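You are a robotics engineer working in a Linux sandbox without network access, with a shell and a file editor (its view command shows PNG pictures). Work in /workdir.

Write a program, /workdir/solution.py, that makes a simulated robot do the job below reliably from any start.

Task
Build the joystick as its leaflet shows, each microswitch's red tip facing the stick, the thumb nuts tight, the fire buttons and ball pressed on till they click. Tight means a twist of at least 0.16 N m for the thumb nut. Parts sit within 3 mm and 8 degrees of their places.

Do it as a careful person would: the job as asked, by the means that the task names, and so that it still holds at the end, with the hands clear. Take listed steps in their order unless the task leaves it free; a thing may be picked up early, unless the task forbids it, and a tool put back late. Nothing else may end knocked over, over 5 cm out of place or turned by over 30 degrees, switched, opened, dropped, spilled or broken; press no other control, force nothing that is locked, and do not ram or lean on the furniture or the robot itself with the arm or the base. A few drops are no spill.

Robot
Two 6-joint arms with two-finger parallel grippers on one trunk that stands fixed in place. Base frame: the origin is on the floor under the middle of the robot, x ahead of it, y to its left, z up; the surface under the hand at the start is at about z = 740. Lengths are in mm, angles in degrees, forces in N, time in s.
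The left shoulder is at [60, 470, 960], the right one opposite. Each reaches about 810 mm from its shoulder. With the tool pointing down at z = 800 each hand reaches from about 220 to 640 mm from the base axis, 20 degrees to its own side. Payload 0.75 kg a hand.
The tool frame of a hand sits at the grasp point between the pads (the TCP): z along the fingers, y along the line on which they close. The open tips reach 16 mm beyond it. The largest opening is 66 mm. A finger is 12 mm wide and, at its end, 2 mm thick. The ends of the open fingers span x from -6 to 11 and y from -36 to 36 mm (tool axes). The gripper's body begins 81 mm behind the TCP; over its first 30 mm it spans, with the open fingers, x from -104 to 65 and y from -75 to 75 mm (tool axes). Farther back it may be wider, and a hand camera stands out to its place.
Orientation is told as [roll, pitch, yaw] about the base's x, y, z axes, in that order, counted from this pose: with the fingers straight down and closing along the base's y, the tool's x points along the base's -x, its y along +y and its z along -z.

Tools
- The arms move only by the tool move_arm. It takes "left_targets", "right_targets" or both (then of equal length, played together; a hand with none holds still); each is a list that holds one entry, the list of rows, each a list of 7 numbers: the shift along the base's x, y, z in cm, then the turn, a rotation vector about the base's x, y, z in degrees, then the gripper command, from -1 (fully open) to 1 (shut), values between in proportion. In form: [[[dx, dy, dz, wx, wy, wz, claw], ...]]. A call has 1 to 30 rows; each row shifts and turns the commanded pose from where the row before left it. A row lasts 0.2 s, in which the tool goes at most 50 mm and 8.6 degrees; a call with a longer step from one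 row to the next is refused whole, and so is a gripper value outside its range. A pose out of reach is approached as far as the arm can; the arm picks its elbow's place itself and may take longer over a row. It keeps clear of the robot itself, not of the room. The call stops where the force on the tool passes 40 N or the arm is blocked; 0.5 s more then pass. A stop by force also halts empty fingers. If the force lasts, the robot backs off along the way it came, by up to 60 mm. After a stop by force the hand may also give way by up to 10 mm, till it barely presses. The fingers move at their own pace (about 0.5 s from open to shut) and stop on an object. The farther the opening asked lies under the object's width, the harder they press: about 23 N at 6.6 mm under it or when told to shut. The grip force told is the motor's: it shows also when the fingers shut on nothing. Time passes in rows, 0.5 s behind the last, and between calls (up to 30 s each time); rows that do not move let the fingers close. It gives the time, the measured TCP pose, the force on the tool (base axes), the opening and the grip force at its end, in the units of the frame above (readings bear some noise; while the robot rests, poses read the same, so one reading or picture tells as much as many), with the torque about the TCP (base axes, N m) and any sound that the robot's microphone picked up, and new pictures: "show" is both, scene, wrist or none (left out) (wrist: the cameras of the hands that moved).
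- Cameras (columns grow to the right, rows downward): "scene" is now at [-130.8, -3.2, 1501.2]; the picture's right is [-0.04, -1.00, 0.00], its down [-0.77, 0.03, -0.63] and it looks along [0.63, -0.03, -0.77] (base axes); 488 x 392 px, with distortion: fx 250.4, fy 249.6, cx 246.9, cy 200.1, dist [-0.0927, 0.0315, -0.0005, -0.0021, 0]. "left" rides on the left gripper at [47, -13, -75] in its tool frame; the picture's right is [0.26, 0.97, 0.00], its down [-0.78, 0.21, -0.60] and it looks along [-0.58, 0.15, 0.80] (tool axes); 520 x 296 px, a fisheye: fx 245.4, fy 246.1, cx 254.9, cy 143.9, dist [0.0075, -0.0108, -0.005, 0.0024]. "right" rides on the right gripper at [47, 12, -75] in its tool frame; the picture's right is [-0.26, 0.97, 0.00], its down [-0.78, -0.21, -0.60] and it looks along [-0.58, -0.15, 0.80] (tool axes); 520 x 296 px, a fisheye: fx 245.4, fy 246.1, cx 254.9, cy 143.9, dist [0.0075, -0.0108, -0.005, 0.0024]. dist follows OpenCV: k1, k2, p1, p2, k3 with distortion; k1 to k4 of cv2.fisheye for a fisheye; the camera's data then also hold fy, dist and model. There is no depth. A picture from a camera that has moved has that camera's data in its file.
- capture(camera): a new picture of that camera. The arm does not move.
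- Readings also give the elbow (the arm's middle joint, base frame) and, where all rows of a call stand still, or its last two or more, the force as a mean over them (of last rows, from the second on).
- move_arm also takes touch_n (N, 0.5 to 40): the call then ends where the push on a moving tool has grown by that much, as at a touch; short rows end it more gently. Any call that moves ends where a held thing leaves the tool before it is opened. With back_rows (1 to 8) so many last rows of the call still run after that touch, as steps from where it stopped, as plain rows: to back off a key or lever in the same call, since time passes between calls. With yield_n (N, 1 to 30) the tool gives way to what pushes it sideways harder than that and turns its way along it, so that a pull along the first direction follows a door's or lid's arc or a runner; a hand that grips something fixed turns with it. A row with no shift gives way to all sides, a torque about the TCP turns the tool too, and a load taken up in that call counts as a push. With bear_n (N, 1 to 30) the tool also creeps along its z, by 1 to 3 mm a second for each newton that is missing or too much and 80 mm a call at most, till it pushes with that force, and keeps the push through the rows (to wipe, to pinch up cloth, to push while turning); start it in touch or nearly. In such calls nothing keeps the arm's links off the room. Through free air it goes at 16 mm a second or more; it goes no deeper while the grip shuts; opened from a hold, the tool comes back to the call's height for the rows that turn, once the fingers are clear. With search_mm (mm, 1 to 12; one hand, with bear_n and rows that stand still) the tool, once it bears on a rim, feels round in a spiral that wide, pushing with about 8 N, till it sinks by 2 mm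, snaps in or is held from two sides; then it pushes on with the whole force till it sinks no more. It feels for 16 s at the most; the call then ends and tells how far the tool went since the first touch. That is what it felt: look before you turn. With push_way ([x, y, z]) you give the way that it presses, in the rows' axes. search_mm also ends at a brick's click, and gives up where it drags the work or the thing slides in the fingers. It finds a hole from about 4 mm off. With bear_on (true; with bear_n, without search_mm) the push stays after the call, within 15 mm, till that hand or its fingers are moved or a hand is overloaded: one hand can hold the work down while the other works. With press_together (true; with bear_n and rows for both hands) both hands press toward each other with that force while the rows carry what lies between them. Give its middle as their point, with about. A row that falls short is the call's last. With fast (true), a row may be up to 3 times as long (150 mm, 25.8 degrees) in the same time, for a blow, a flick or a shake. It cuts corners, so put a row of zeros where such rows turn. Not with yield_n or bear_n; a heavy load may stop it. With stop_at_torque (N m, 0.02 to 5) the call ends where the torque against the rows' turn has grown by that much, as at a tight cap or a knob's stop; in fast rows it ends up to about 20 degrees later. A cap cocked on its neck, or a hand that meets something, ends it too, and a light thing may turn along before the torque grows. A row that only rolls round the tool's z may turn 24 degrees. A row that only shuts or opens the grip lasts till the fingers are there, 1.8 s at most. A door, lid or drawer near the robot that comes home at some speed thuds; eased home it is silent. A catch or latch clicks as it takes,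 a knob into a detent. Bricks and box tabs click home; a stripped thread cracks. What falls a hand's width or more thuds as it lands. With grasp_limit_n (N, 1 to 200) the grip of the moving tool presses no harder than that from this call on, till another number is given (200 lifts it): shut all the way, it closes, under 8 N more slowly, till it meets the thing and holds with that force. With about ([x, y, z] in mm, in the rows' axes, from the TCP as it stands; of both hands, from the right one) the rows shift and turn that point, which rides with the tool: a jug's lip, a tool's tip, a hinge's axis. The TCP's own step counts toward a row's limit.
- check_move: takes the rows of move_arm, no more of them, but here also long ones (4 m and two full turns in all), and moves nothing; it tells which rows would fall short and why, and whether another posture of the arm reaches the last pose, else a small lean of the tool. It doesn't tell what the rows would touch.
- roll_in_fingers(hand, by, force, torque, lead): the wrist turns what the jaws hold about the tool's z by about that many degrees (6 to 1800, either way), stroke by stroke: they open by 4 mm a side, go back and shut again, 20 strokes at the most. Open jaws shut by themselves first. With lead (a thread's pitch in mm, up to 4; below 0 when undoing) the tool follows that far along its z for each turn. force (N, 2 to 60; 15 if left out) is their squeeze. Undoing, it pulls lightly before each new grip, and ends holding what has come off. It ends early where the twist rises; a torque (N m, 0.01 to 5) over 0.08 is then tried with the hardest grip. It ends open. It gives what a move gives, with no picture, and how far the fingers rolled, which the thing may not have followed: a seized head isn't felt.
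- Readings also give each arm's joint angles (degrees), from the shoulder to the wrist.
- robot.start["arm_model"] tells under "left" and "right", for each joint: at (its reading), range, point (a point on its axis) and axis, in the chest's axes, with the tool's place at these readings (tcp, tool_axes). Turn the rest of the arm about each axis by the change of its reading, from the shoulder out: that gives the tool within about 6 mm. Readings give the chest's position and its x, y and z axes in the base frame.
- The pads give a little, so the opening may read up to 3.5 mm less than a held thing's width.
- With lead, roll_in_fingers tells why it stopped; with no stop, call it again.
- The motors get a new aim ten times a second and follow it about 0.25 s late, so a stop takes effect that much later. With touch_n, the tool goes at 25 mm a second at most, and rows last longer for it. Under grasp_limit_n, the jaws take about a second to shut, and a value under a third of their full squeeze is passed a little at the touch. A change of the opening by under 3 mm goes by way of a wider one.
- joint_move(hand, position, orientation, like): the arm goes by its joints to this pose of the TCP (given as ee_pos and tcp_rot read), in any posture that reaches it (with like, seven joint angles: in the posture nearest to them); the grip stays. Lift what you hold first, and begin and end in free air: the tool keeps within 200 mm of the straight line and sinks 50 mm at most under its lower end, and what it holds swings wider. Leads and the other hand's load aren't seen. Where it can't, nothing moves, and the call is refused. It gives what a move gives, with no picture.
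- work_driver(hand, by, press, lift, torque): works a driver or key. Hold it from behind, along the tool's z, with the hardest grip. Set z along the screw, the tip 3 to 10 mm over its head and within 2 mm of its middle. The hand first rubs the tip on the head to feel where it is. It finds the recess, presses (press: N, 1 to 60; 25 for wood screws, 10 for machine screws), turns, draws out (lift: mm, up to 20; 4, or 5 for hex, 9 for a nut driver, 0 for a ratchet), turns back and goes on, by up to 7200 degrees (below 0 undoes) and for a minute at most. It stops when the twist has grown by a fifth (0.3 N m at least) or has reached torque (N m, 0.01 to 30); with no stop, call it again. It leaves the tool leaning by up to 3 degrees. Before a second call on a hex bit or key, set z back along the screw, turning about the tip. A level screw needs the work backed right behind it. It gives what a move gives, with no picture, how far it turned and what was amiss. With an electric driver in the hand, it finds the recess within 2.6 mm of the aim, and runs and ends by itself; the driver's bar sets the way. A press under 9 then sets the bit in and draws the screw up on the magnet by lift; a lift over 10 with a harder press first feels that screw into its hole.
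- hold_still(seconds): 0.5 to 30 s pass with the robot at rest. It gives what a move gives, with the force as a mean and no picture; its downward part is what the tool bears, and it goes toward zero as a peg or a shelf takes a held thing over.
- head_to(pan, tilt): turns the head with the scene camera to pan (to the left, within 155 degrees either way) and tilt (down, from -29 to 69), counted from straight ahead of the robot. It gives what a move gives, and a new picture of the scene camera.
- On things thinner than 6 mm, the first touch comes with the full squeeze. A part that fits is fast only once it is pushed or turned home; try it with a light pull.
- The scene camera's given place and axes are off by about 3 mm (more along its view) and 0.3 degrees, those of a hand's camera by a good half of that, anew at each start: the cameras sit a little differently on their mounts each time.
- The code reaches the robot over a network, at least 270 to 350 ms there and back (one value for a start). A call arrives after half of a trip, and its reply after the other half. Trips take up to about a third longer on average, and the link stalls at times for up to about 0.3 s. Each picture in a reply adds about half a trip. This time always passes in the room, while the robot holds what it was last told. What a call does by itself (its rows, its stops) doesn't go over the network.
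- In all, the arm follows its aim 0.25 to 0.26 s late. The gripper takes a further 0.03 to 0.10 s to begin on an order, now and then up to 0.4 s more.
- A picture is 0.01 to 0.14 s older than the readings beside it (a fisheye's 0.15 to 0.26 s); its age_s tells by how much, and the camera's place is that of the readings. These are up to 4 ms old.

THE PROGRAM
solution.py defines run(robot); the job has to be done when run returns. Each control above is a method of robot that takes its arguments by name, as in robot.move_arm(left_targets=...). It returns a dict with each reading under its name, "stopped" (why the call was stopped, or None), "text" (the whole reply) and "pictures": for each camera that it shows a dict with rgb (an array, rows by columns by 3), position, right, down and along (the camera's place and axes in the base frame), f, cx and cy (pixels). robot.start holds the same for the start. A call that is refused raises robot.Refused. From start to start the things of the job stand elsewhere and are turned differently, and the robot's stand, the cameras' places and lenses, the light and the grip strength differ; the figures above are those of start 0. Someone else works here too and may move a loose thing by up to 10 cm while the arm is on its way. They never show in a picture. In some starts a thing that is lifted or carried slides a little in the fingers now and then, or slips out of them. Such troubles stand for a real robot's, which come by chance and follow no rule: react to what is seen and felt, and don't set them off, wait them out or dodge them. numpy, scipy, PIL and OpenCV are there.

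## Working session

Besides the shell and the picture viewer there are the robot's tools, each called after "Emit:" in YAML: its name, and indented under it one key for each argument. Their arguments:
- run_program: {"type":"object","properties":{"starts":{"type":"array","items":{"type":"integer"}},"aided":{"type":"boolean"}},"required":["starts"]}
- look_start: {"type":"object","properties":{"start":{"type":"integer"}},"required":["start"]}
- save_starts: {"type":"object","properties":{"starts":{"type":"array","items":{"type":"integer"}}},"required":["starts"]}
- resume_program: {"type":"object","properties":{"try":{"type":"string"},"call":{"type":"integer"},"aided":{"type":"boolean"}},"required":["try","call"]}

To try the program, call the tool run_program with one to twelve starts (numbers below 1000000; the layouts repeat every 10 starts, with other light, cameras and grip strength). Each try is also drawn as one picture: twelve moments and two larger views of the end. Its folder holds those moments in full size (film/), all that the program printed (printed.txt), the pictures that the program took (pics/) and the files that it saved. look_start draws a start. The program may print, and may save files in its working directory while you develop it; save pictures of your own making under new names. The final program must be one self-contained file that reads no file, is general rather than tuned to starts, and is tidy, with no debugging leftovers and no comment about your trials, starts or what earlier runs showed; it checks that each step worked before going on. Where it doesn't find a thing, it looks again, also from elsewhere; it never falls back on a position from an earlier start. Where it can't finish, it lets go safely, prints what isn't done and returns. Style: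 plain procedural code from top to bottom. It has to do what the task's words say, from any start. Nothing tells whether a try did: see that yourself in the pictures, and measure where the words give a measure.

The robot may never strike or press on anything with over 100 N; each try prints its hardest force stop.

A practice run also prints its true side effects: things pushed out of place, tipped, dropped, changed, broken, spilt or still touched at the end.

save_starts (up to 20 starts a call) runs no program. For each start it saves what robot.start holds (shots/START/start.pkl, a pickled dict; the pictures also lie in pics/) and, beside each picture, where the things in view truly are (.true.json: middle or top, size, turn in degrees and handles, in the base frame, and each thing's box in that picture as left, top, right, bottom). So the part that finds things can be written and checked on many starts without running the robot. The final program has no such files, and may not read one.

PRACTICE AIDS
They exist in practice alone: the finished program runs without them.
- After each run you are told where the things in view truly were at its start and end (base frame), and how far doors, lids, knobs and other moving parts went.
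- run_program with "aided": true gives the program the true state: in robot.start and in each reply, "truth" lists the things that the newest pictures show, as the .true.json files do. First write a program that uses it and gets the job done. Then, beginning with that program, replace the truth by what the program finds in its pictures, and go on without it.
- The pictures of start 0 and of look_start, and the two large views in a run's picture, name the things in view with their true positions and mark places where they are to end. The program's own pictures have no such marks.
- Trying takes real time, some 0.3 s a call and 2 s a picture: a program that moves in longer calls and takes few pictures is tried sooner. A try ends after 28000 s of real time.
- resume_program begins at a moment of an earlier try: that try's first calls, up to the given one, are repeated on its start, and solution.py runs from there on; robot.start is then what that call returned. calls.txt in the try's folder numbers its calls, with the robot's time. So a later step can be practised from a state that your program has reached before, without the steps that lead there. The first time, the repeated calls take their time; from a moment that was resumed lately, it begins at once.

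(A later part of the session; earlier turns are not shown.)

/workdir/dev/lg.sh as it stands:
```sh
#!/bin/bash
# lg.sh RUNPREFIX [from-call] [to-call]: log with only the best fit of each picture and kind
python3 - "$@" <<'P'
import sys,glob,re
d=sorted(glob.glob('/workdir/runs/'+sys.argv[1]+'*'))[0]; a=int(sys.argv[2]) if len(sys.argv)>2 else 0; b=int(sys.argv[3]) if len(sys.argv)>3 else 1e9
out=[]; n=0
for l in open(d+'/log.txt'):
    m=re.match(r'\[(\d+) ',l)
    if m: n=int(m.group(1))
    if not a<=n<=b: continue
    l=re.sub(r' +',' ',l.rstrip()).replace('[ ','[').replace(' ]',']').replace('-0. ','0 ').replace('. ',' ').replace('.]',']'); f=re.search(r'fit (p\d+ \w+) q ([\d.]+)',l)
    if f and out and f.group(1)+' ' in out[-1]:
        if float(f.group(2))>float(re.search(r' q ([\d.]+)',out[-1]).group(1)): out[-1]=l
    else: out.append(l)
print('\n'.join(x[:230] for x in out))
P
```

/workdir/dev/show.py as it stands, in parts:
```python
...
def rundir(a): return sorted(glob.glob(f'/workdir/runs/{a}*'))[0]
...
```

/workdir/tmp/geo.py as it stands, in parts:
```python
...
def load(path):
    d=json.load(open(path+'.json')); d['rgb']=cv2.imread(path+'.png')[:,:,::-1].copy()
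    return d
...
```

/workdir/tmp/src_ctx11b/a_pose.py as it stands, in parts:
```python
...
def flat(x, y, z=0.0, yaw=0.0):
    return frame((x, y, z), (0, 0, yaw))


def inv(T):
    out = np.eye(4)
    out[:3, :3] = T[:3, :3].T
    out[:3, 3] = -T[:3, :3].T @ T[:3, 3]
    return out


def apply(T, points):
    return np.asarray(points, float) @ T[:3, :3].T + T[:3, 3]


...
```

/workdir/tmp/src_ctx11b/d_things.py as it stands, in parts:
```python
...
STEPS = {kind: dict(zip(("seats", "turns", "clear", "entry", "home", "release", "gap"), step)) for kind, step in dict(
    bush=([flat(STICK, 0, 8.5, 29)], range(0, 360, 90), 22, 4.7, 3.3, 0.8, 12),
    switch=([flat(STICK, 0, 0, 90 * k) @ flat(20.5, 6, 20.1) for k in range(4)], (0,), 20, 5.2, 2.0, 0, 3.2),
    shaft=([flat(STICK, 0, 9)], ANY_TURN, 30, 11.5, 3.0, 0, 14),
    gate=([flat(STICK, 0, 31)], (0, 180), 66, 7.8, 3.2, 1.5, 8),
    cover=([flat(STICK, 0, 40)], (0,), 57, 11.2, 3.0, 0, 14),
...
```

View /workdir/tmp/a.png

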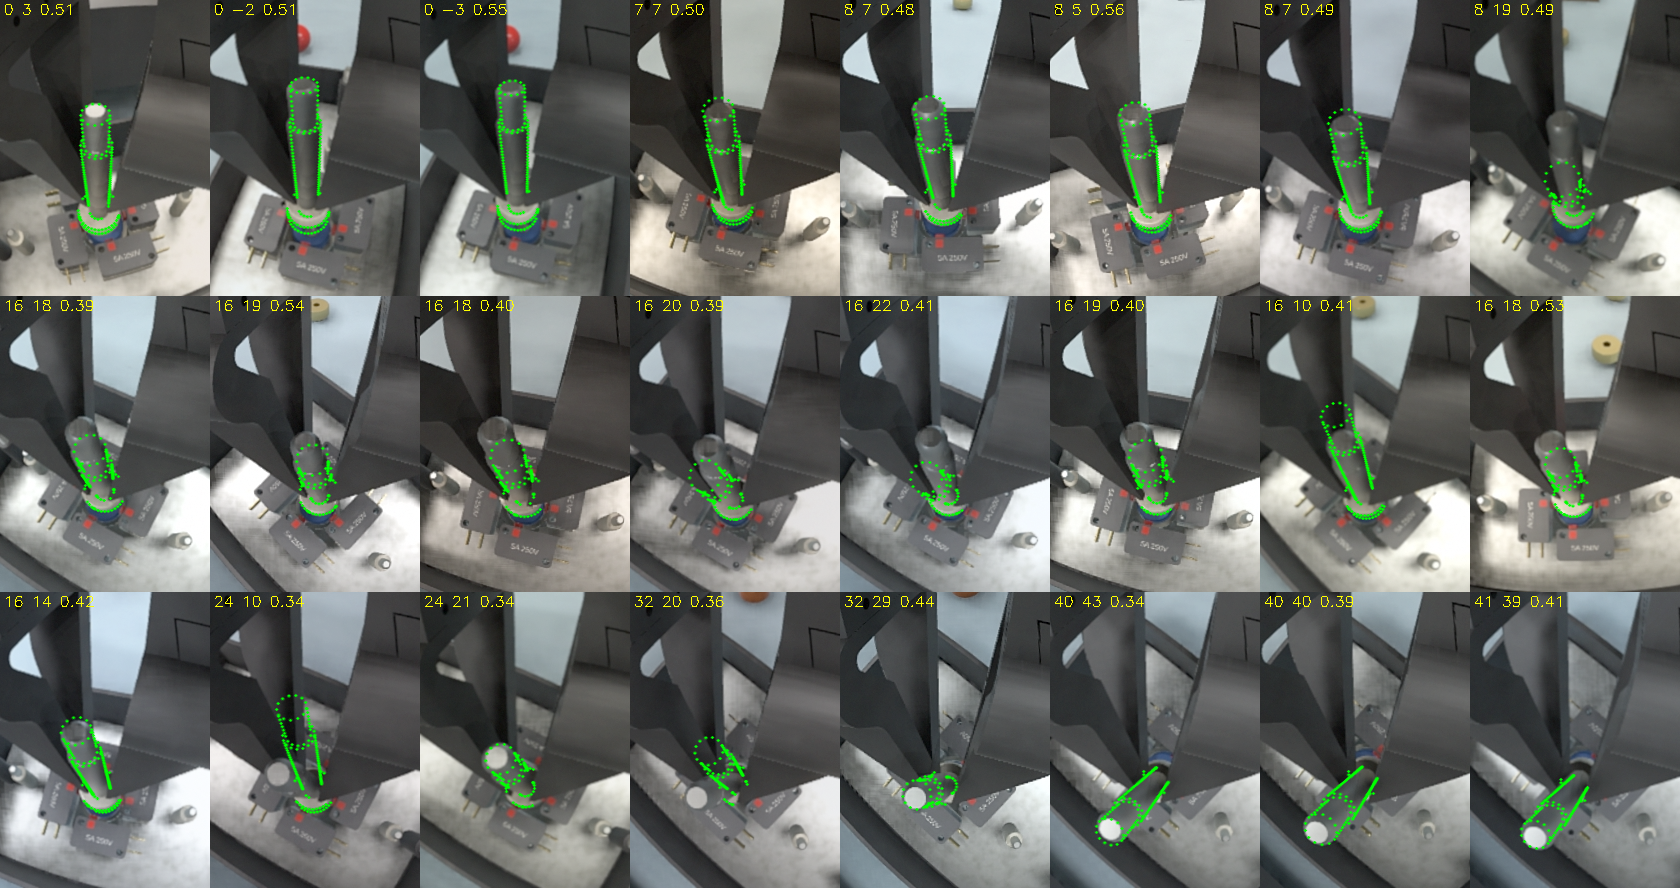

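```bash
cd /workdir/dev && cat > sh3.py <<'EOF'
from show import *
import re
for run in sys.argv[1:]:
    d = rundir(run); print(run)
    for f in sorted(glob.glob(d + '/dbg/p*.pkl')):
        p = pickle.load(open(f, 'rb')); h = p['held']
        if not h or h['kind'] != 'shaft': continue
        t = {x['name']: x for x in p['truth']}; s, c = t.get('stick shaft'), t.get('joystick case')
        if not (s and c): continue
        C = flat(*c['centre'][:2], 740, c['yaw']) @ STEPS['shaft']['seats'][0]; tl = p['pose'] @ inv(p['mount'])
        print('  ', f[-8:-4], p['n'], 'true mid', apply(inv(C), s['centre']) - (0, 0, 40), 'tilt', s['tilt'], 'believed', apply(inv(p['bodies'][0][1] @ STEPS['shaft']['seats'][0]) @ tl @ h['pose'], (0, 0, 0)), 'in hand', h['pose'][:3, 3], 'tool x in case', (inv(C) @ tl)[:2, 0], {k: v for k, v in s.items() if k not in ('name', 'centre', 'tilt', 'box', 'size')} if 0 else '')
EOF
python sh3.py 046_start38 046_start35 046_start33 047_start41 2>&1 | cut -c1-200 | head -44; cd ..; grep -n "ENTER shaft" runs/046_start38/log.txt | head -1; dev/lg.sh 046_start38 0 900 | awk '/ENTER shaft/{on=1} on' | grep -E " at |rub|lined" | head -32 | cut -c1-70 | paste - - | column -t | cut -c1-170
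```

```text
046_start38
   p068 254 true mid [ 2.01  0.56 32.  ] tilt 1 believed [ 1.55  0.67 30.76] in hand [ 0.43  0.   39.74] tool x in case [-0.27 -0.95] 
   p069 256 true mid [ 1.01  0.59 17.  ] tilt 0 believed [ 0.87  1.27 16.42] in hand [-0.06  0.54 39.57] tool x in case [-0.27 -0.96] 
   p070 271 true mid [ 0.98 -0.41 18.  ] tilt 6 believed [ 1.15 -0.5  16.  ] in hand [-0.36  0.45 39.58] tool x in case [-0.27 -0.95] 
   p071 287 true mid [ 2.08  2.56 19.  ] tilt 8 believed [ 1.33  1.17 16.85] in hand [-0.01  0.41 39.63] tool x in case [-0.27 -0.96] 
   p072 300 true mid [ 2.08  2.56 19.  ] tilt 9 believed [ 1.64  1.63 17.44] in hand [ 0.15  0.42 39.66] tool x in case [-0.27 -0.95] 
   p073 315 true mid [ 3.08  2.52 19.  ] tilt 9 believed [ 1.61  1.58 17.19] in hand [ 0.15  0.43 39.65] tool x in case [-0.27 -0.95] 
   p075 331 true mid [ 1.05  1.59 30.  ] tilt 10 believed [-0.77 -0.04 28.46] in hand [ 0.15  0.42 39.65] tool x in case [-0.27 -0.95] 
   p076 333 true mid [ 3.11  3.52 19.  ] tilt 9 believed [ 2.8   1.59 17.86] in hand [ 0.16  0.39 39.65] tool x in case [-0.27 -0.96] 
   p077 349 true mid [ 2.08  2.56 20.  ] tilt 9 believed [ 1.35  0.75 17.92] in hand [ 0.18  0.4  39.66] tool x in case [-0.27 -0.96] 
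   p078 363 true mid [ 0.05  1.63 18.  ] tilt 9 believed [-1.01  0.06 15.47] in hand [ 0.17  0.4  39.66] tool x in case [-0.27 -0.95] 
   p079 377 true mid [ 3.04  1.52 19.  ] tilt 9 believed [ 1.67  0.62 16.81] in hand [ 0.22  0.45 39.66] tool x in case [-0.27 -0.95] 
   p080 389 true mid [ 3.11  3.52 19.  ] tilt 9 believed [ 2.85  1.56 17.25] in hand [ 0.2   0.42 39.67] tool x in case [-0.27 -0.95] 
   p082 409 true mid [ 1.05  1.59 34.  ] tilt 9 believed [-0.84  0.64 32.02] in hand [ 0.23  0.46 39.67] tool x in case [-0.27 -0.95] 
   p083 411 true mid [ 2.08  2.56 17.  ] tilt 9 believed [ 0.43  0.99 15.34] in hand [ 0.25  0.42 39.68] tool x in case [-0.27 -0.95] 
   p084 426 true mid [ 3.04  1.52 19.  ] tilt 9 believed [ 2.21 -0.73 17.31] in hand [ 0.27  0.42 39.69] tool x in case [-0.27 -0.95] 
   p085 440 true mid [ 2.04  1.56 19.  ] tilt 9 believed [ 0.54  0.49 17.43] in hand [ 0.25  0.41 39.68] tool x in case [-0.26 -0.95] 
   p086 456 true mid [ 2.04  1.56 19.  ] tilt 9 believed [ 1.67 -0.7  17.61] in hand [ 0.26  0.41 39.68] tool x in case [-0.27 -0.95] 
   p087 472 true mid [ 2.04  1.56 19.  ] tilt 9 believed [ 1.72  0.64 17.04] in hand [ 0.27  0.42 39.68] tool x in case [-0.27 -0.95] 
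   p089 489 true mid [ 0.01  0.63 31.  ] tilt 9 believed [-0.81 -0.99 28.52] in hand [ 0.27  0.41 39.68] tool x in case [-0.27 -0.95] 
   p090 491 true mid [ 1.05  1.59 18.  ] tilt 9 believed [ 1.16  0.39 17.05] in hand [ 0.29  0.41 39.68] tool x in case [-0.27 -0.95] 
   p091 504 true mid [ 2.04  1.56 18.  ] tilt 9 believed [ 1.73  0.52 16.09] in hand [ 0.26  0.4  39.68] tool x in case [-0.27 -0.96] 
   p092 517 true mid [ 2.04  1.56 19.  ] tilt 9 believed [ 1.31  0.49 17.19] in hand [ 0.29  0.42 39.69] tool x in case [-0.27 -0.95] 
   p093 531 true mid [ 2.04  1.56 19.  ] tilt 9 believed [ 2.3  -0.54 17.01] in hand [ 0.27  0.39 39.69] tool x in case [-0.27 -0.95] 
   p094 545 true mid [ 4.11  3.49 21.  ] tilt 9 believed [ 3.65  1.87 18.68] in hand [ 0.3   0.4  39.68] tool x in case [-0.27 -0.96] 
   p095 547 true mid [ 2.04  1.56 19.  ] tilt 9 believed [ 1.23 -0.08 16.75] in hand [ 0.3   0.38 39.68] tool x in case [-0.27 -0.95] 
   p097 565 true mid [-0.09 -2.37 28.  ] tilt 9 believed [-0.56 -4.36 26.76] in hand [ 0.32  0.41 39.68] tool x in case [-0.27 -0.95] 
   p098 567 true mid [ 2.08  2.56 19.  ] tilt 9 believed [ 1.63  0.99 17.53] in hand [ 0.31  0.4  39.69] tool x in case [-0.27 -0.95] 
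046_start35
   p074 265 true mid [ 0.99  1.88 33.  ] tilt 1 believed [ 0.26  1.46 30.13] in hand [-4.86  0.   41.58] tool x in case [-0.01 -0.96] 
   p075 267 true mid [-0.21  1.13 20.  ] tilt 0 believed [ 0.47  1.29 16.62] in hand [-4.33 -0.19 41.74] tool x in case [-0.01 -0.96] 
   p076 281 true mid [-1.41  0.38 21.  ] tilt 2 believed [-0.63 -1.22 16.94] in hand [-4.4  -0.06 41.72] tool x in case [-0.01 -0.96] 
046_start33
   p068 264 true mid [-2.03 -1.65 31.  ] tilt 0 believed [-0.35 -1.15 30.55] in hand [ 5.07  0.   43.64] tool x in case [-0.51 -0.86] 
   p069 266 true mid [-3.03 -1.63 17.  ] tilt 0 believed [-2.62 -1.43 17.24] in hand [ 5.45  0.65 43.46] tool x in case [-0.51 -0.86] 
   p070 274 true mid [-2.03 -1.65 18.  ] tilt 0 believed [-1.8  -1.46 17.34] in hand [ 5.34  0.63 43.47] tool x in case [-0.5  -0.86] 
047_start41
   p077 305 true mid [ 1.9  -5.72 27.  ] tilt 1 believed [ 0.22 -3.49 29.11] in hand [-12.99   0.    38.51] tool x in case [ 0.41 -0.74] 
   p078 307 true mid [ 0.02  1.31 14.  ] tilt 2 believed [ 0.77  1.69 17.12] in hand [-10.4    0.06  40.12] tool x in case [ 0.41 -0.74] 
   p079 315 true mid [-1.01 -0.67 10.  ] tilt 1 believed [-2.22  0.13 12.83] in hand [-11.96   1.16  39.04] tool x in case [ 0.42 -0.73] 
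   p080 317 true mid [ 2.02  1.28 17.  ] tilt 0 believed [ 2.67  1.86 20.1 ] in hand [-10.54  -1.04  39.77] tool x in case [ 0.41 -0.73] 
295:[254 641] ENTER shaft left [-18.   0.   9.   0.  75.] err [ 0.9  1.1 30.7] in hand [-0.1  0.5 39.6] q [-63. -28.  45.  -6.  79. -47.]bash: column: command not found
```

```bash
cd /workdir && wc -l src/*.py && cat src/j_fit.py
```

```text
   82 src/a_pose.py
  244 src/b_arm.py
  200 src/c_edge.py
  100 src/d_things.py
  142 src/e_sight.py
  224 src/f_room.py
  129 src/g_plan.py
  217 src/h_take.py
  159 src/i_setup.py
  157 src/j_fit.py
  169 src/k_finish.py
  134 src/l_job.py
 1957 total
# ------------------------------------------------------------------------------------- fitting a part

STROKE = 220.0   # how far the wrist turns a nut at a time


def see_case(hand, pic, seat):
    """Correct the case's pose, most of all about a seat, by a picture."""
    held = arms[hand]["held"]
    others = [(SOLIDS[held["kind"]], tool(hand) @ held["pose"])] if held else []
    guess = flat(*known["case"][:2, 3], TABLE, yaw_of(known["case"]))
    T, quality, _ = fit(pic, assembly(), guess, (3, 3, 0.8 if is_built("cover") else 1.5, 0.4, 0.4, 2), (8, 5, 3, 2, 2), others, seat[:3, 3])
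    if quality < (0.35 if is_built("cover") else 0.45):
        lose_case()
    known["case"] = T


def over(hand, seat, height):
    """The tool pose that has the held part at a height above its seat."""
    return known["case"] @ flat(0, 0, height) @ seat @ inv(arms[hand]["held"]["pose"])


def part_error(hand, seat):
    """Where the held part is from its seat, in the case's axes."""
    return (inv(known["case"]) @ tool(hand) @ arms[hand]["held"]["pose"])[:3, 3] - seat[:3, 3]


def look_down(hand, seat):
    check_grip(hand)
    pic = snap(hand)
    see_held(hand, pic)
    held = arms[hand]["held"]
    if held["kind"] != "cover":
        see_case(hand, pic, seat)
    if "floor" in held:
        known["case"] = raised(known["case"], height_of(hand, seat) - (tool(hand) @ held["gripped"])[2, 3] + held["floor"])


def wrist_turns(hand, q, error, point):
    """The turns of the wrist's joints that, with a swing of the shoulder, shift a point and yaw the tool as wanted."""
    return np.r_[0, 0, 0, np.linalg.solve(jacobian(hand, q, point)[np.ix_([0, 1, 2, 5], [1, 3, 4, 5])], error)[1:]]


def amends(hand, goal):
    point, T = arms[hand]["held"]["pose"][:3, 3], tool(hand)
    yaw = 0 if arms[hand]["held"]["kind"] in ROUND else turn_of(goal @ inv(T))[2]
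    return wrist_turns(hand, joints(hand), np.r_[apply(goal, point) - apply(T, point), yaw], point)


def line_up(hand, goal):
    """Turn the wrist's joints till a swing of the shoulder would bring the held part to where it is in the goal pose."""
    for _ in range(3):
        change = amends(hand, goal)
        change *= np.abs(change) > [1, 1, 1, 0.17, 0.15, 0.5]
        if change.any():
            step_to(hand, joints(hand) + change)


def height_of(hand, seat):
    return part_error(hand, seat)[2]


def sink(hand, seat, floor):
    """Lower the held part to a height over its seat, gently at first and faster while it follows. Tells how high it stays."""
    stride, stalls = 3.5, 0
    while stalls < 2 and height_of(hand, seat) > floor + 0.7:
        height = height_of(hand, seat)
        glide(hand, over(hand, seat, max(height - stride, floor - 2)), pace=0.15, free=False)
        stride, stalls = (min(2 * stride, 12), 0) if height - height_of(hand, seat) > 1.2 else (4.5, stalls + 1)
    return height_of(hand, seat)


def rub(hand, seat, radius, push):
    """Slide the held part round in a spiral about its seat's middle, bearing on it lightly."""
    held = arms[hand]["held"]
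    size = np.abs(HULL[held["kind"]][:, :2]).max()
    middle = swung(hand, joints(hand) + amends(hand, over(hand, seat, height_of(hand, seat))), push)
    grown = np.sqrt(np.linspace(0.02, 1, 26))
    spiral = [np.r_[radius * k * spin(2, 1080 * k)[:2, 0], 0, 25 / size * k * np.sin(i * 1.1)] for i, k in enumerate(grown)]
    step_to(hand, [middle + wrist_turns(hand, middle, offset, held["pose"][:3, 3]) for offset in spiral] + [middle], free=False)


def feel_floor(hand, seat):
    """Set the held nut on the cover beside its stud: the step into its thread is too small to be told without this level."""
    held, beside = arms[hand]["held"], flat(0, 23) @ seat
    glide(hand, over(hand, beside, 14))
    glide(hand, over(hand, beside, 3), pace=0.15)
    touch_down(hand)
    held["floor"] = (tool(hand) @ held["gripped"])[2, 3]
    known["case"] = raised(known["case"], height_of(hand, beside))
    glide(hand, over(hand, beside, 17), pace=0.2)
    glide(hand, over(hand, seat, 17))


def has_tipped(hand):
    """Whether the held part has tipped between the fingers. It then seems lower than it is."""
    held, pic, spot = arms[hand]["held"], snap(hand), frame(np.subtract(TIP, (0, 0, 4)))
    guesses = [tool(hand) @ spot @ frame(turn=(0, angle, 0)) @ inv(spot) @ held["pose"] for angle in (0, -16, 16, -30, 30)]
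    fits = [fit(pic, SOLIDS[held["kind"]], T, (2, 2, 1, 2, 2, 2), others=bodies(), pivot=(inv(held["pose"]) @ spot)[:3, 3]) for T in guesses]
    T, quality, _ = max(fits, key=lambda found: found[1])
    if quality < fits[0][1] + 0.15 or tilt_of(T) < 9:
        return False
    held["pose"] = inv(tool(hand)) @ T
    return True


def start_thread(hand, seat):
    """Turn the held nut on its stud. If it does not sink, it is turned back. Tells whether it has caught."""
    roll = joints(hand)[5]
    step_to(hand, np.r_[swung(hand, joints(hand), 1.5)[:5], min(roll + STROKE, 160)], free=False)
    cocked = norm(part_error(hand, seat)[:2]) > 4.3 or has_tipped(hand)
    if not cocked and 2.5 < height_of(hand, seat) < STEPS["nut"]["home"]:
        return True
    step_to(hand, np.r_[joints(hand)[:5], roll], free=False)
    if cocked:
        raise Trouble("the nut is cocked on its stud")
    return False


def push_in(hand, seat, radius):
    """Lower a part that has begun to go in. Tells whether it is home."""
    kind = arms[hand]["held"]["kind"]
    entry, home, release = (STEPS[kind][name] for name in ("entry", "home", "release"))
    for tries in range(3):
        if sink(hand, seat, release) < home + tries * (entry - home) / 5:
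            return True
        if kind == "button":   # more pushing would tip it over
            raise Trouble("the button is cocked in its hole")
        rub(hand, seat, radius, 2.5)
    return False


def enter(hand, seat):
    """Feel about the seat's middle till the held part goes in."""
    kind = arms[hand]["held"]["kind"]
    entry = STEPS[kind]["entry"]
    for radius in (1.2, 1.6, 2.2, 1.4, 2.6):
        for _ in range(3):
            step_to(hand, swung(hand, solve(hand, over(hand, seat, entry)), -5.5), pace=0.2)
            look_down(hand, seat)
            if norm(part_error(hand, seat)[:2]) < 4 and 2 < height_of(hand, seat) - entry < 10:
                break
        line_up(hand, over(hand, seat, entry))
        step_to(hand, swung(hand, joints(hand), height_of(hand, seat) - entry + 2), pace=0.1, free=False)
        for push in (2.5, 3.0):
            if height_of(hand, seat) > entry - 1.4:
                rub(hand, seat, radius, push)
        check_grip(hand)
        if kind == "nut":
            if height_of(hand, seat) < entry - 0.4 and start_thread(hand, seat):
                return
        elif height_of(hand, seat) < entry - 1.1 and push_in(hand, seat, radius):
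            if kind == "switch" and has_tipped(hand):
                raise Trouble("the switch has tipped on its pins")
            return
    raise Trouble(f"the {kind} does not go in")
```

```bash
cd /workdir && cat src/l_job.py src/k_finish.py
```

```text
# ------------------------------------------------------------------------------------- the whole job

PATIENCE = 7   # how many mishaps a step may have


def holder():
    return next((hand for hand in HANDS if arms[hand]["held"]), None)


def fetch(kind):
    """Take a part in a grip that fits it into the case. If it lies where no such grip is to be had, it is laid elsewhere first."""
    seats, near = free_seats(kind), (300, 0)
    for tries in range(5):
        if tries or is_built("cover"):
            get_bearings()
        T = known["rest"] @ SHAFT_ON_REST if kind == "shaft" else find(kind, near)
        plan = plan_direct(kind, T, seats)
        if plan["cost"] < (np.inf if kind == "shaft" else 7):
            break
        if kind == "shaft":
            raise Trouble("the shaft is out of reach")
        near = shift(kind, T)[:2, 3]
    else:
        raise Trouble(f"there is no way to fit the {kind}")
    if kind == "cover":   # it will hide the case, which is therefore looked at now, from the same posture
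        park(OTHER[plan["hand"]])
        travel(plan["hand"], solve(plan["hand"], raised(known["case"] @ seats[0], 18) @ plan["grip"]))
        see_case(plan["hand"], snap(plan["hand"]), seats[0])
    take(plan)


def put_in(hand):
    """Carry the held part over its seat, feel it in and let it go."""
    held = arms[hand]["held"]
    kind = held["kind"]
    turned, costs = seat_costs(hand, kind, free_seats(kind), inv(held["pose"])[None])
    if not np.isfinite(costs.min()):
        raise Trouble(f"the {kind} cannot be fitted as it is held")
    seat = turned[costs.argmin()]
    park(OTHER[hand])
    travel(hand, solve(hand, over(hand, seat, STEPS[kind]["clear"])))
    look_down(hand, seat)
    now["clicks"] = 0
    if kind == "nut":
        feel_floor(hand, seat)
    enter(hand, seat)
    if kind in ("button", "ball"):
        press_till_click(hand)
    rise = 66 if kind == "shaft" else 20 if kind == "nut" else 30
    view, height = raised(inv(known["case"]) @ over(hand, seat, STEPS[kind]["release"]), rise), height_of(hand, seat)
    built.append((kind, seat))
    now["unchecked"] = dict(hand=hand, held=held, view=view, height=height, seated=False, stops=[])
    let_go(hand, opening(hand) + STEPS[kind]["gap"], rise)


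def build_in(kind):
    """Build in the next part of a kind, going on from where the last try ended. Tells whether all of that kind are in."""
    if not now["unchecked"]:
        if not holder():
            if not is_built("cover") and not bring_case():
                return False
            fetch(kind)
        put_in(holder())
    bring_home(now["unchecked"]["hand"])
    return not len(free_seats(kind))


def put_away(hand):
    """Lay the held thing on a free place; the shaft goes back on its rest."""
    held = arms[hand]["held"]
    kind = held["kind"]
    if kind == "shaft" and "rest" in known:
        places, costs = known["rest"] @ SHAFT_ON_REST @ TURNS[kind], 0.0
    else:
        places, costs = free_places(kind)
    if not len(places):
        raise Trouble(f"there is no room to lay the {kind} down")
    lay_down(hand, places[pose_costs(hand, places @ inv(held["pose"]), held["way"]["opening"], 10, -20, kind, costs).argmin()])
    now[kind + " taken"] = kind != "shaft"


def recover(trouble):
    """After a mishap, look over the table again. Unless only the case was lost, a held part is laid down to be taken anew."""
    print(f"Trying again, as {trouble}.")
    if holder() and arms[holder()]["held"]["kind"] == "case":
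        put_away(holder())
    case_lost = "case" not in known
    get_bearings()
    hand = holder()
    if hand:
        check_grip(hand)
        if arms[hand]["held"]["kind"] != "shaft" and (not case_lost or arms[hand]["held"]["kind"] == "cover"):
            put_away(hand)


def persist(action, *arguments):
    """Repeat an action till it tells that it is done, and put up with some mishaps."""
    trouble, mishaps = None, 0
    for _ in range(30):
        try:
            if trouble:
                recover(trouble)
            trouble = None
            if action(*arguments):
                return
        except MISHAPS as mishap:
            trouble, mishaps = mishap, mishaps + 1
            if mishaps > PATIENCE:
                break
    raise trouble or Trouble("a step does not come to an end")


def stand_clear():
    """Lay down what is held and take both hands away."""
    for hand in HANDS:
        try:
            if arms[hand]["held"]:
                put_away(hand)
            park(hand)
        except MISHAPS as trouble:
            print(f"The {hand} hand is not clear: {trouble}.")


def run(robot):
    try:
        wake_up(robot)
        persist(get_ready)
        for kind in STEPS:
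            persist(build_in, kind)
        print("The joystick is built.")
    except MISHAPS as trouble:
        left = [kind for kind in STEPS if len(free_seats(kind)) or (now["unchecked"] and built[-1][0] == kind)]
        print(f"Stopped, as {trouble}. Not done: {', '.join(left)}.")
    stand_clear()
# ------------------------------------------------------------------------- bringing a part home

TIGHT = 0.165   # the least twist, in N m, that a nut is tightened to; the first tries ask for more


def look_again(hand):
    """Take a picture of the part that was let go last, from where the fingers rose to."""
    goal = solve(hand, known["case"] @ now["unchecked"]["view"])
    if norm((forward(hand, goal) - tool(hand))[:3, 3]) > 12:
        travel(hand, goal, margin=4)
    elif abs(goal[5] - joints(hand)[5]) > 5:
        step_to(hand, np.r_[joints(hand)[:5], goal[5]])
    if opening(hand) < 39:
        set_fingers(hand, 60)
    return snap(hand)


def see_fitted(hand):
    """The pose, counted from its seat, of the part that was let go last; None if it is not to be seen there."""
    (kind, seat), pic = built[-1], look_again(hand)
    see_case(hand, pic, seat)
    home, others = known["case"] @ seat, [body for i, body in enumerate(bodies()) if i != len(built)]
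    T, quality, _ = fit(pic, SOLIDS[kind], home, (1, 1, 2, 1, 1, 1), (6, 4, 3, 2, 2), others)
    for lift in (2, 6):
        askew, better, _ = fit(pic, SOLIDS[kind], raised(home, lift), (4, 4, 3, 15, 15, 8), (10, 8, 6, 4, 3, 2, 2), others)
        if better > quality + 0.1:
            T, quality = askew, better - 0.1
    if quality < GOOD_FIT[kind] and kind in ("switch", "nut", "button"):
        tipped = [raised(home, 3) @ frame(turn=30 * spin(2, way)[:, 0]) for way in range(0, 360, 45)]
        askew, better, _ = locate(pic, SOLIDS[kind], [home, *tipped], 25 if kind == "nut" else 12, (6, 6, 3, 10, 10, 15), others)
        if better > quality + 0.15:
            T, quality = askew, better - 0.1
    return inv(home) @ T if quality > 0.7 * GOOD_FIT[kind] else None


def is_astray(pose):
    return norm(pose[:2, 3]) > 6 or tilt_of(pose) > 22


def take_back(hand, pose):
    """Grip the part that was let go last as it was held, and lift it off its seat. A part that is not seen is only struck off."""
    (kind, seat), held = built.pop(), now["unchecked"]["held"]
    now["unchecked"] = None
    if pose is not None:
        spot, yaw = apply(inv(held["pose"]), TIP), 0 if kind in ROUND else yaw_of(pose)
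        goal = known["case"] @ seat @ flat(*apply(pose, spot), yaw) @ frame(-spot) @ inv(held["pose"])
        set_fingers(hand, held["way"]["width"] + STEPS[kind]["gap"] / 2 + 3 + tilt_of(pose) / 5)
        glide(hand, raised(goal, 14))
        settle(hand, raised(goal, 14))
        glide(hand, goal, pace=0.1, free=False)
        grip(hand, kind, held["way"], held["pose"], 15)
    raise Trouble(f"the {kind} does not sit as it should")


def touch_top(hand, point):
    """Set the shut fingertips on a point from above."""
    poses = np.array([flat(*point, yaw) @ FINGERS_DOWN @ frame(-np.array(TIP)) for yaw in ANY_TURN])
    cost = pose_costs(hand, raised(poses, 4), 0, 3, -2, extra=np.abs(solve(hand, poses)[:, 5] - joints(hand)[5]) / 100)
    if not np.isfinite(cost.min()):
        raise Trouble("a part in the case is out of reach")
    goal = poses[cost.argmin()]
    if built[-1][0] in ("gate", "cover", "washer"):
        glide(hand, raised(tool(hand), 30))
    glide(hand, raised(tool(hand), max(0, goal[2, 3] + 12 - tool(hand)[2, 3])))
    arms[hand]["claw"] = 1.0
    travel(hand, solve(hand, raised(goal, 7)), margin=2)
    settle(hand, raised(goal, 7))
    glide(hand, raised(goal, -2.5), pace=0.1, free=False)


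def bear(hand, force):
    """Push straight down with about that force."""
    q = joints(hand)
    step_to(hand, q - 0.0573 * force * SOFTNESS * jacobian(hand, q, TIP)[2], pace=0.15, free=False)


def tamp(hand, pose):
    """Set the fingers on the highest spot of a part that lies askew, and stir it toward the middle of its seat."""
    kind, seat = built[-1]
    points = apply(known["case"] @ seat @ pose, HULL[kind] * (0.7, 0.7, 1))
    touch_top(hand, points[points[:, 2].argmax()])
    middle, there = swung(hand, joints(hand), 2.5), -(known["case"] @ seat)[:2, :2] @ pose[:2, 3]
    spots = [there * k for k in np.linspace(0, 1, 6)] + [there + 1.6 * spin(2, angle)[:2, 0] for angle in range(0, 720, 40)] + [there]
    step_to(hand, [middle + wrist_turns(hand, middle, np.r_[spot, 0, 0], TIP) for spot in spots], free=False)
    bear(hand, 5)
    glide(hand, raised(tool(hand), 30), pace=0.3)


def press_till_click(hand):
    """Push harder and harder on what is under the fingers, till it clicks."""
    for force in (6, 11, 16, 21, 26):
        if not now["clicks"]:
            bear(hand, force)


def grip_nut(hand, seat, height, offset):
    """Look at the nut on its stud, take the case to lie under it, and grip it at an offset from the wrist's axis."""
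    home, pic = known["case"] @ seat, look_again(hand)
    T, quality, _ = locate(pic, SOLIDS["nut"], [raised(home, height)], 14, (4, 4, 1.5, 0.5, 0.5, 1), bodies()[:len(built)])
    under = flat(*(T - home)[:2, 3]) @ known["case"]
    turned, match, _ = fit(pic, assembly(), under, (0.3, 0.3, 0.1, 0.1, 0.1, 3), pivot=seat[:3, 3])
    if quality < 0.7 * GOOD_FIT["nut"] or match < 0.27:
        pose = see_fitted(hand)
        if pose is None or is_astray(pose):
            take_back(hand, pose)
        raise Trouble("the nut is not where it was")
    known["case"] = turned if match > 0.35 else under
    goal = flat(*T[:2, 3], T[2, 3] + 23.5, yaw_of(tool(hand) @ FINGERS_DOWN)) @ FINGERS_DOWN @ flat(-offset, 0)
    glide(hand, raised(goal, 0.5), pace=0.2)
    settle(hand, goal, 0.6, (0, 0, 12), 2)
    set_fingers(hand, 0)
    step_to(hand, swung(hand, joints(hand), 1.0), free=False)
    return T[2, 3] - home[2, 3]


def roll(hand, angle, step, **options):
    """Turn the wrist by an angle, so much in each row. Tells whether it came to the end."""
    return drive(hand, [arms[hand]["command"] + np.eye(6)[5] * turn for turn in np.arange(step, angle + 0.1, step)], **options)


def screw_down(hand, seat):
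    """Turn the nut down in long strokes, and then in short ones till two of them have been stopped by a twist of TIGHT.
    One such stop will do once the fingers keep slipping round the nut."""
    state = now["unchecked"]
    for _ in range(25):
        if sum(state["stops"]) >= (2 if len(state["stops"]) < 5 else 1) and state["height"] < 1:
            return
        state["height"] = grip_nut(hand, seat, state["height"], TIP[0] if state["seated"] else 0.8)
        if state["seated"]:
            state["seated"] = not roll(hand, 36, 3, stop_at_torque=TIGHT + 0.025 * (len(state["stops"]) < 3))
            state["stops"].append(state["seated"])
            state["view"] = state["view"] @ flat(0, 0, 0, 9)   # the next grip meets the nut's corners otherwise
            if state["seated"]:
                roll(hand, 14, 2)
        else:
            state["seated"] = not roll(hand, min(STROKE, 165 - joints(hand)[5]), 8, stop_at_torque=0.1)
        step_to(hand, joints(hand), free=False)
        let_go(hand, 42, 18)
    raise Trouble("the nut does not get tight")


def bring_home(hand):
    """Check the part that was let go last, and screw, press or tamp it till it sits as it should."""
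    kind, seat = built[-1]
    aside, above = (3.5, 9) if kind == "shaft" else (2.5, 2.5)
    if kind == "nut":
        screw_down(hand, seat)
    for tries in range(5):
        pose = see_fitted(hand)
        if pose is None:
            if now["unchecked"].setdefault("missed", tries) < tries:
                take_back(hand, pose)
            now["unchecked"]["view"] = now["unchecked"]["view"] @ frame((-12, 0, -8))
        elif is_astray(pose) and (kind == "switch" or (kind == "button" and not now["clicks"])):
            take_back(hand, pose)
        elif kind in ("button", "ball") and not now["clicks"]:
            touch_top(hand, apply(known["case"] @ seat @ pose, (0, 0, HULL[kind][:, 2].max())))
            press_till_click(hand)
            glide(hand, raised(tool(hand), 25), pace=0.3)
        elif kind in ("nut", "button", "ball") or (norm(pose[:2, 3]) < aside and pose[2, 3] < above and tilt_of(pose) < 7):
            now["unchecked"] = None
            return
        elif tries < 3 and kind != "shaft":
            tamp(hand, pose)
        else:
            take_back(hand, pose)
    raise Trouble(f"the {kind} does not sit as it should")
```

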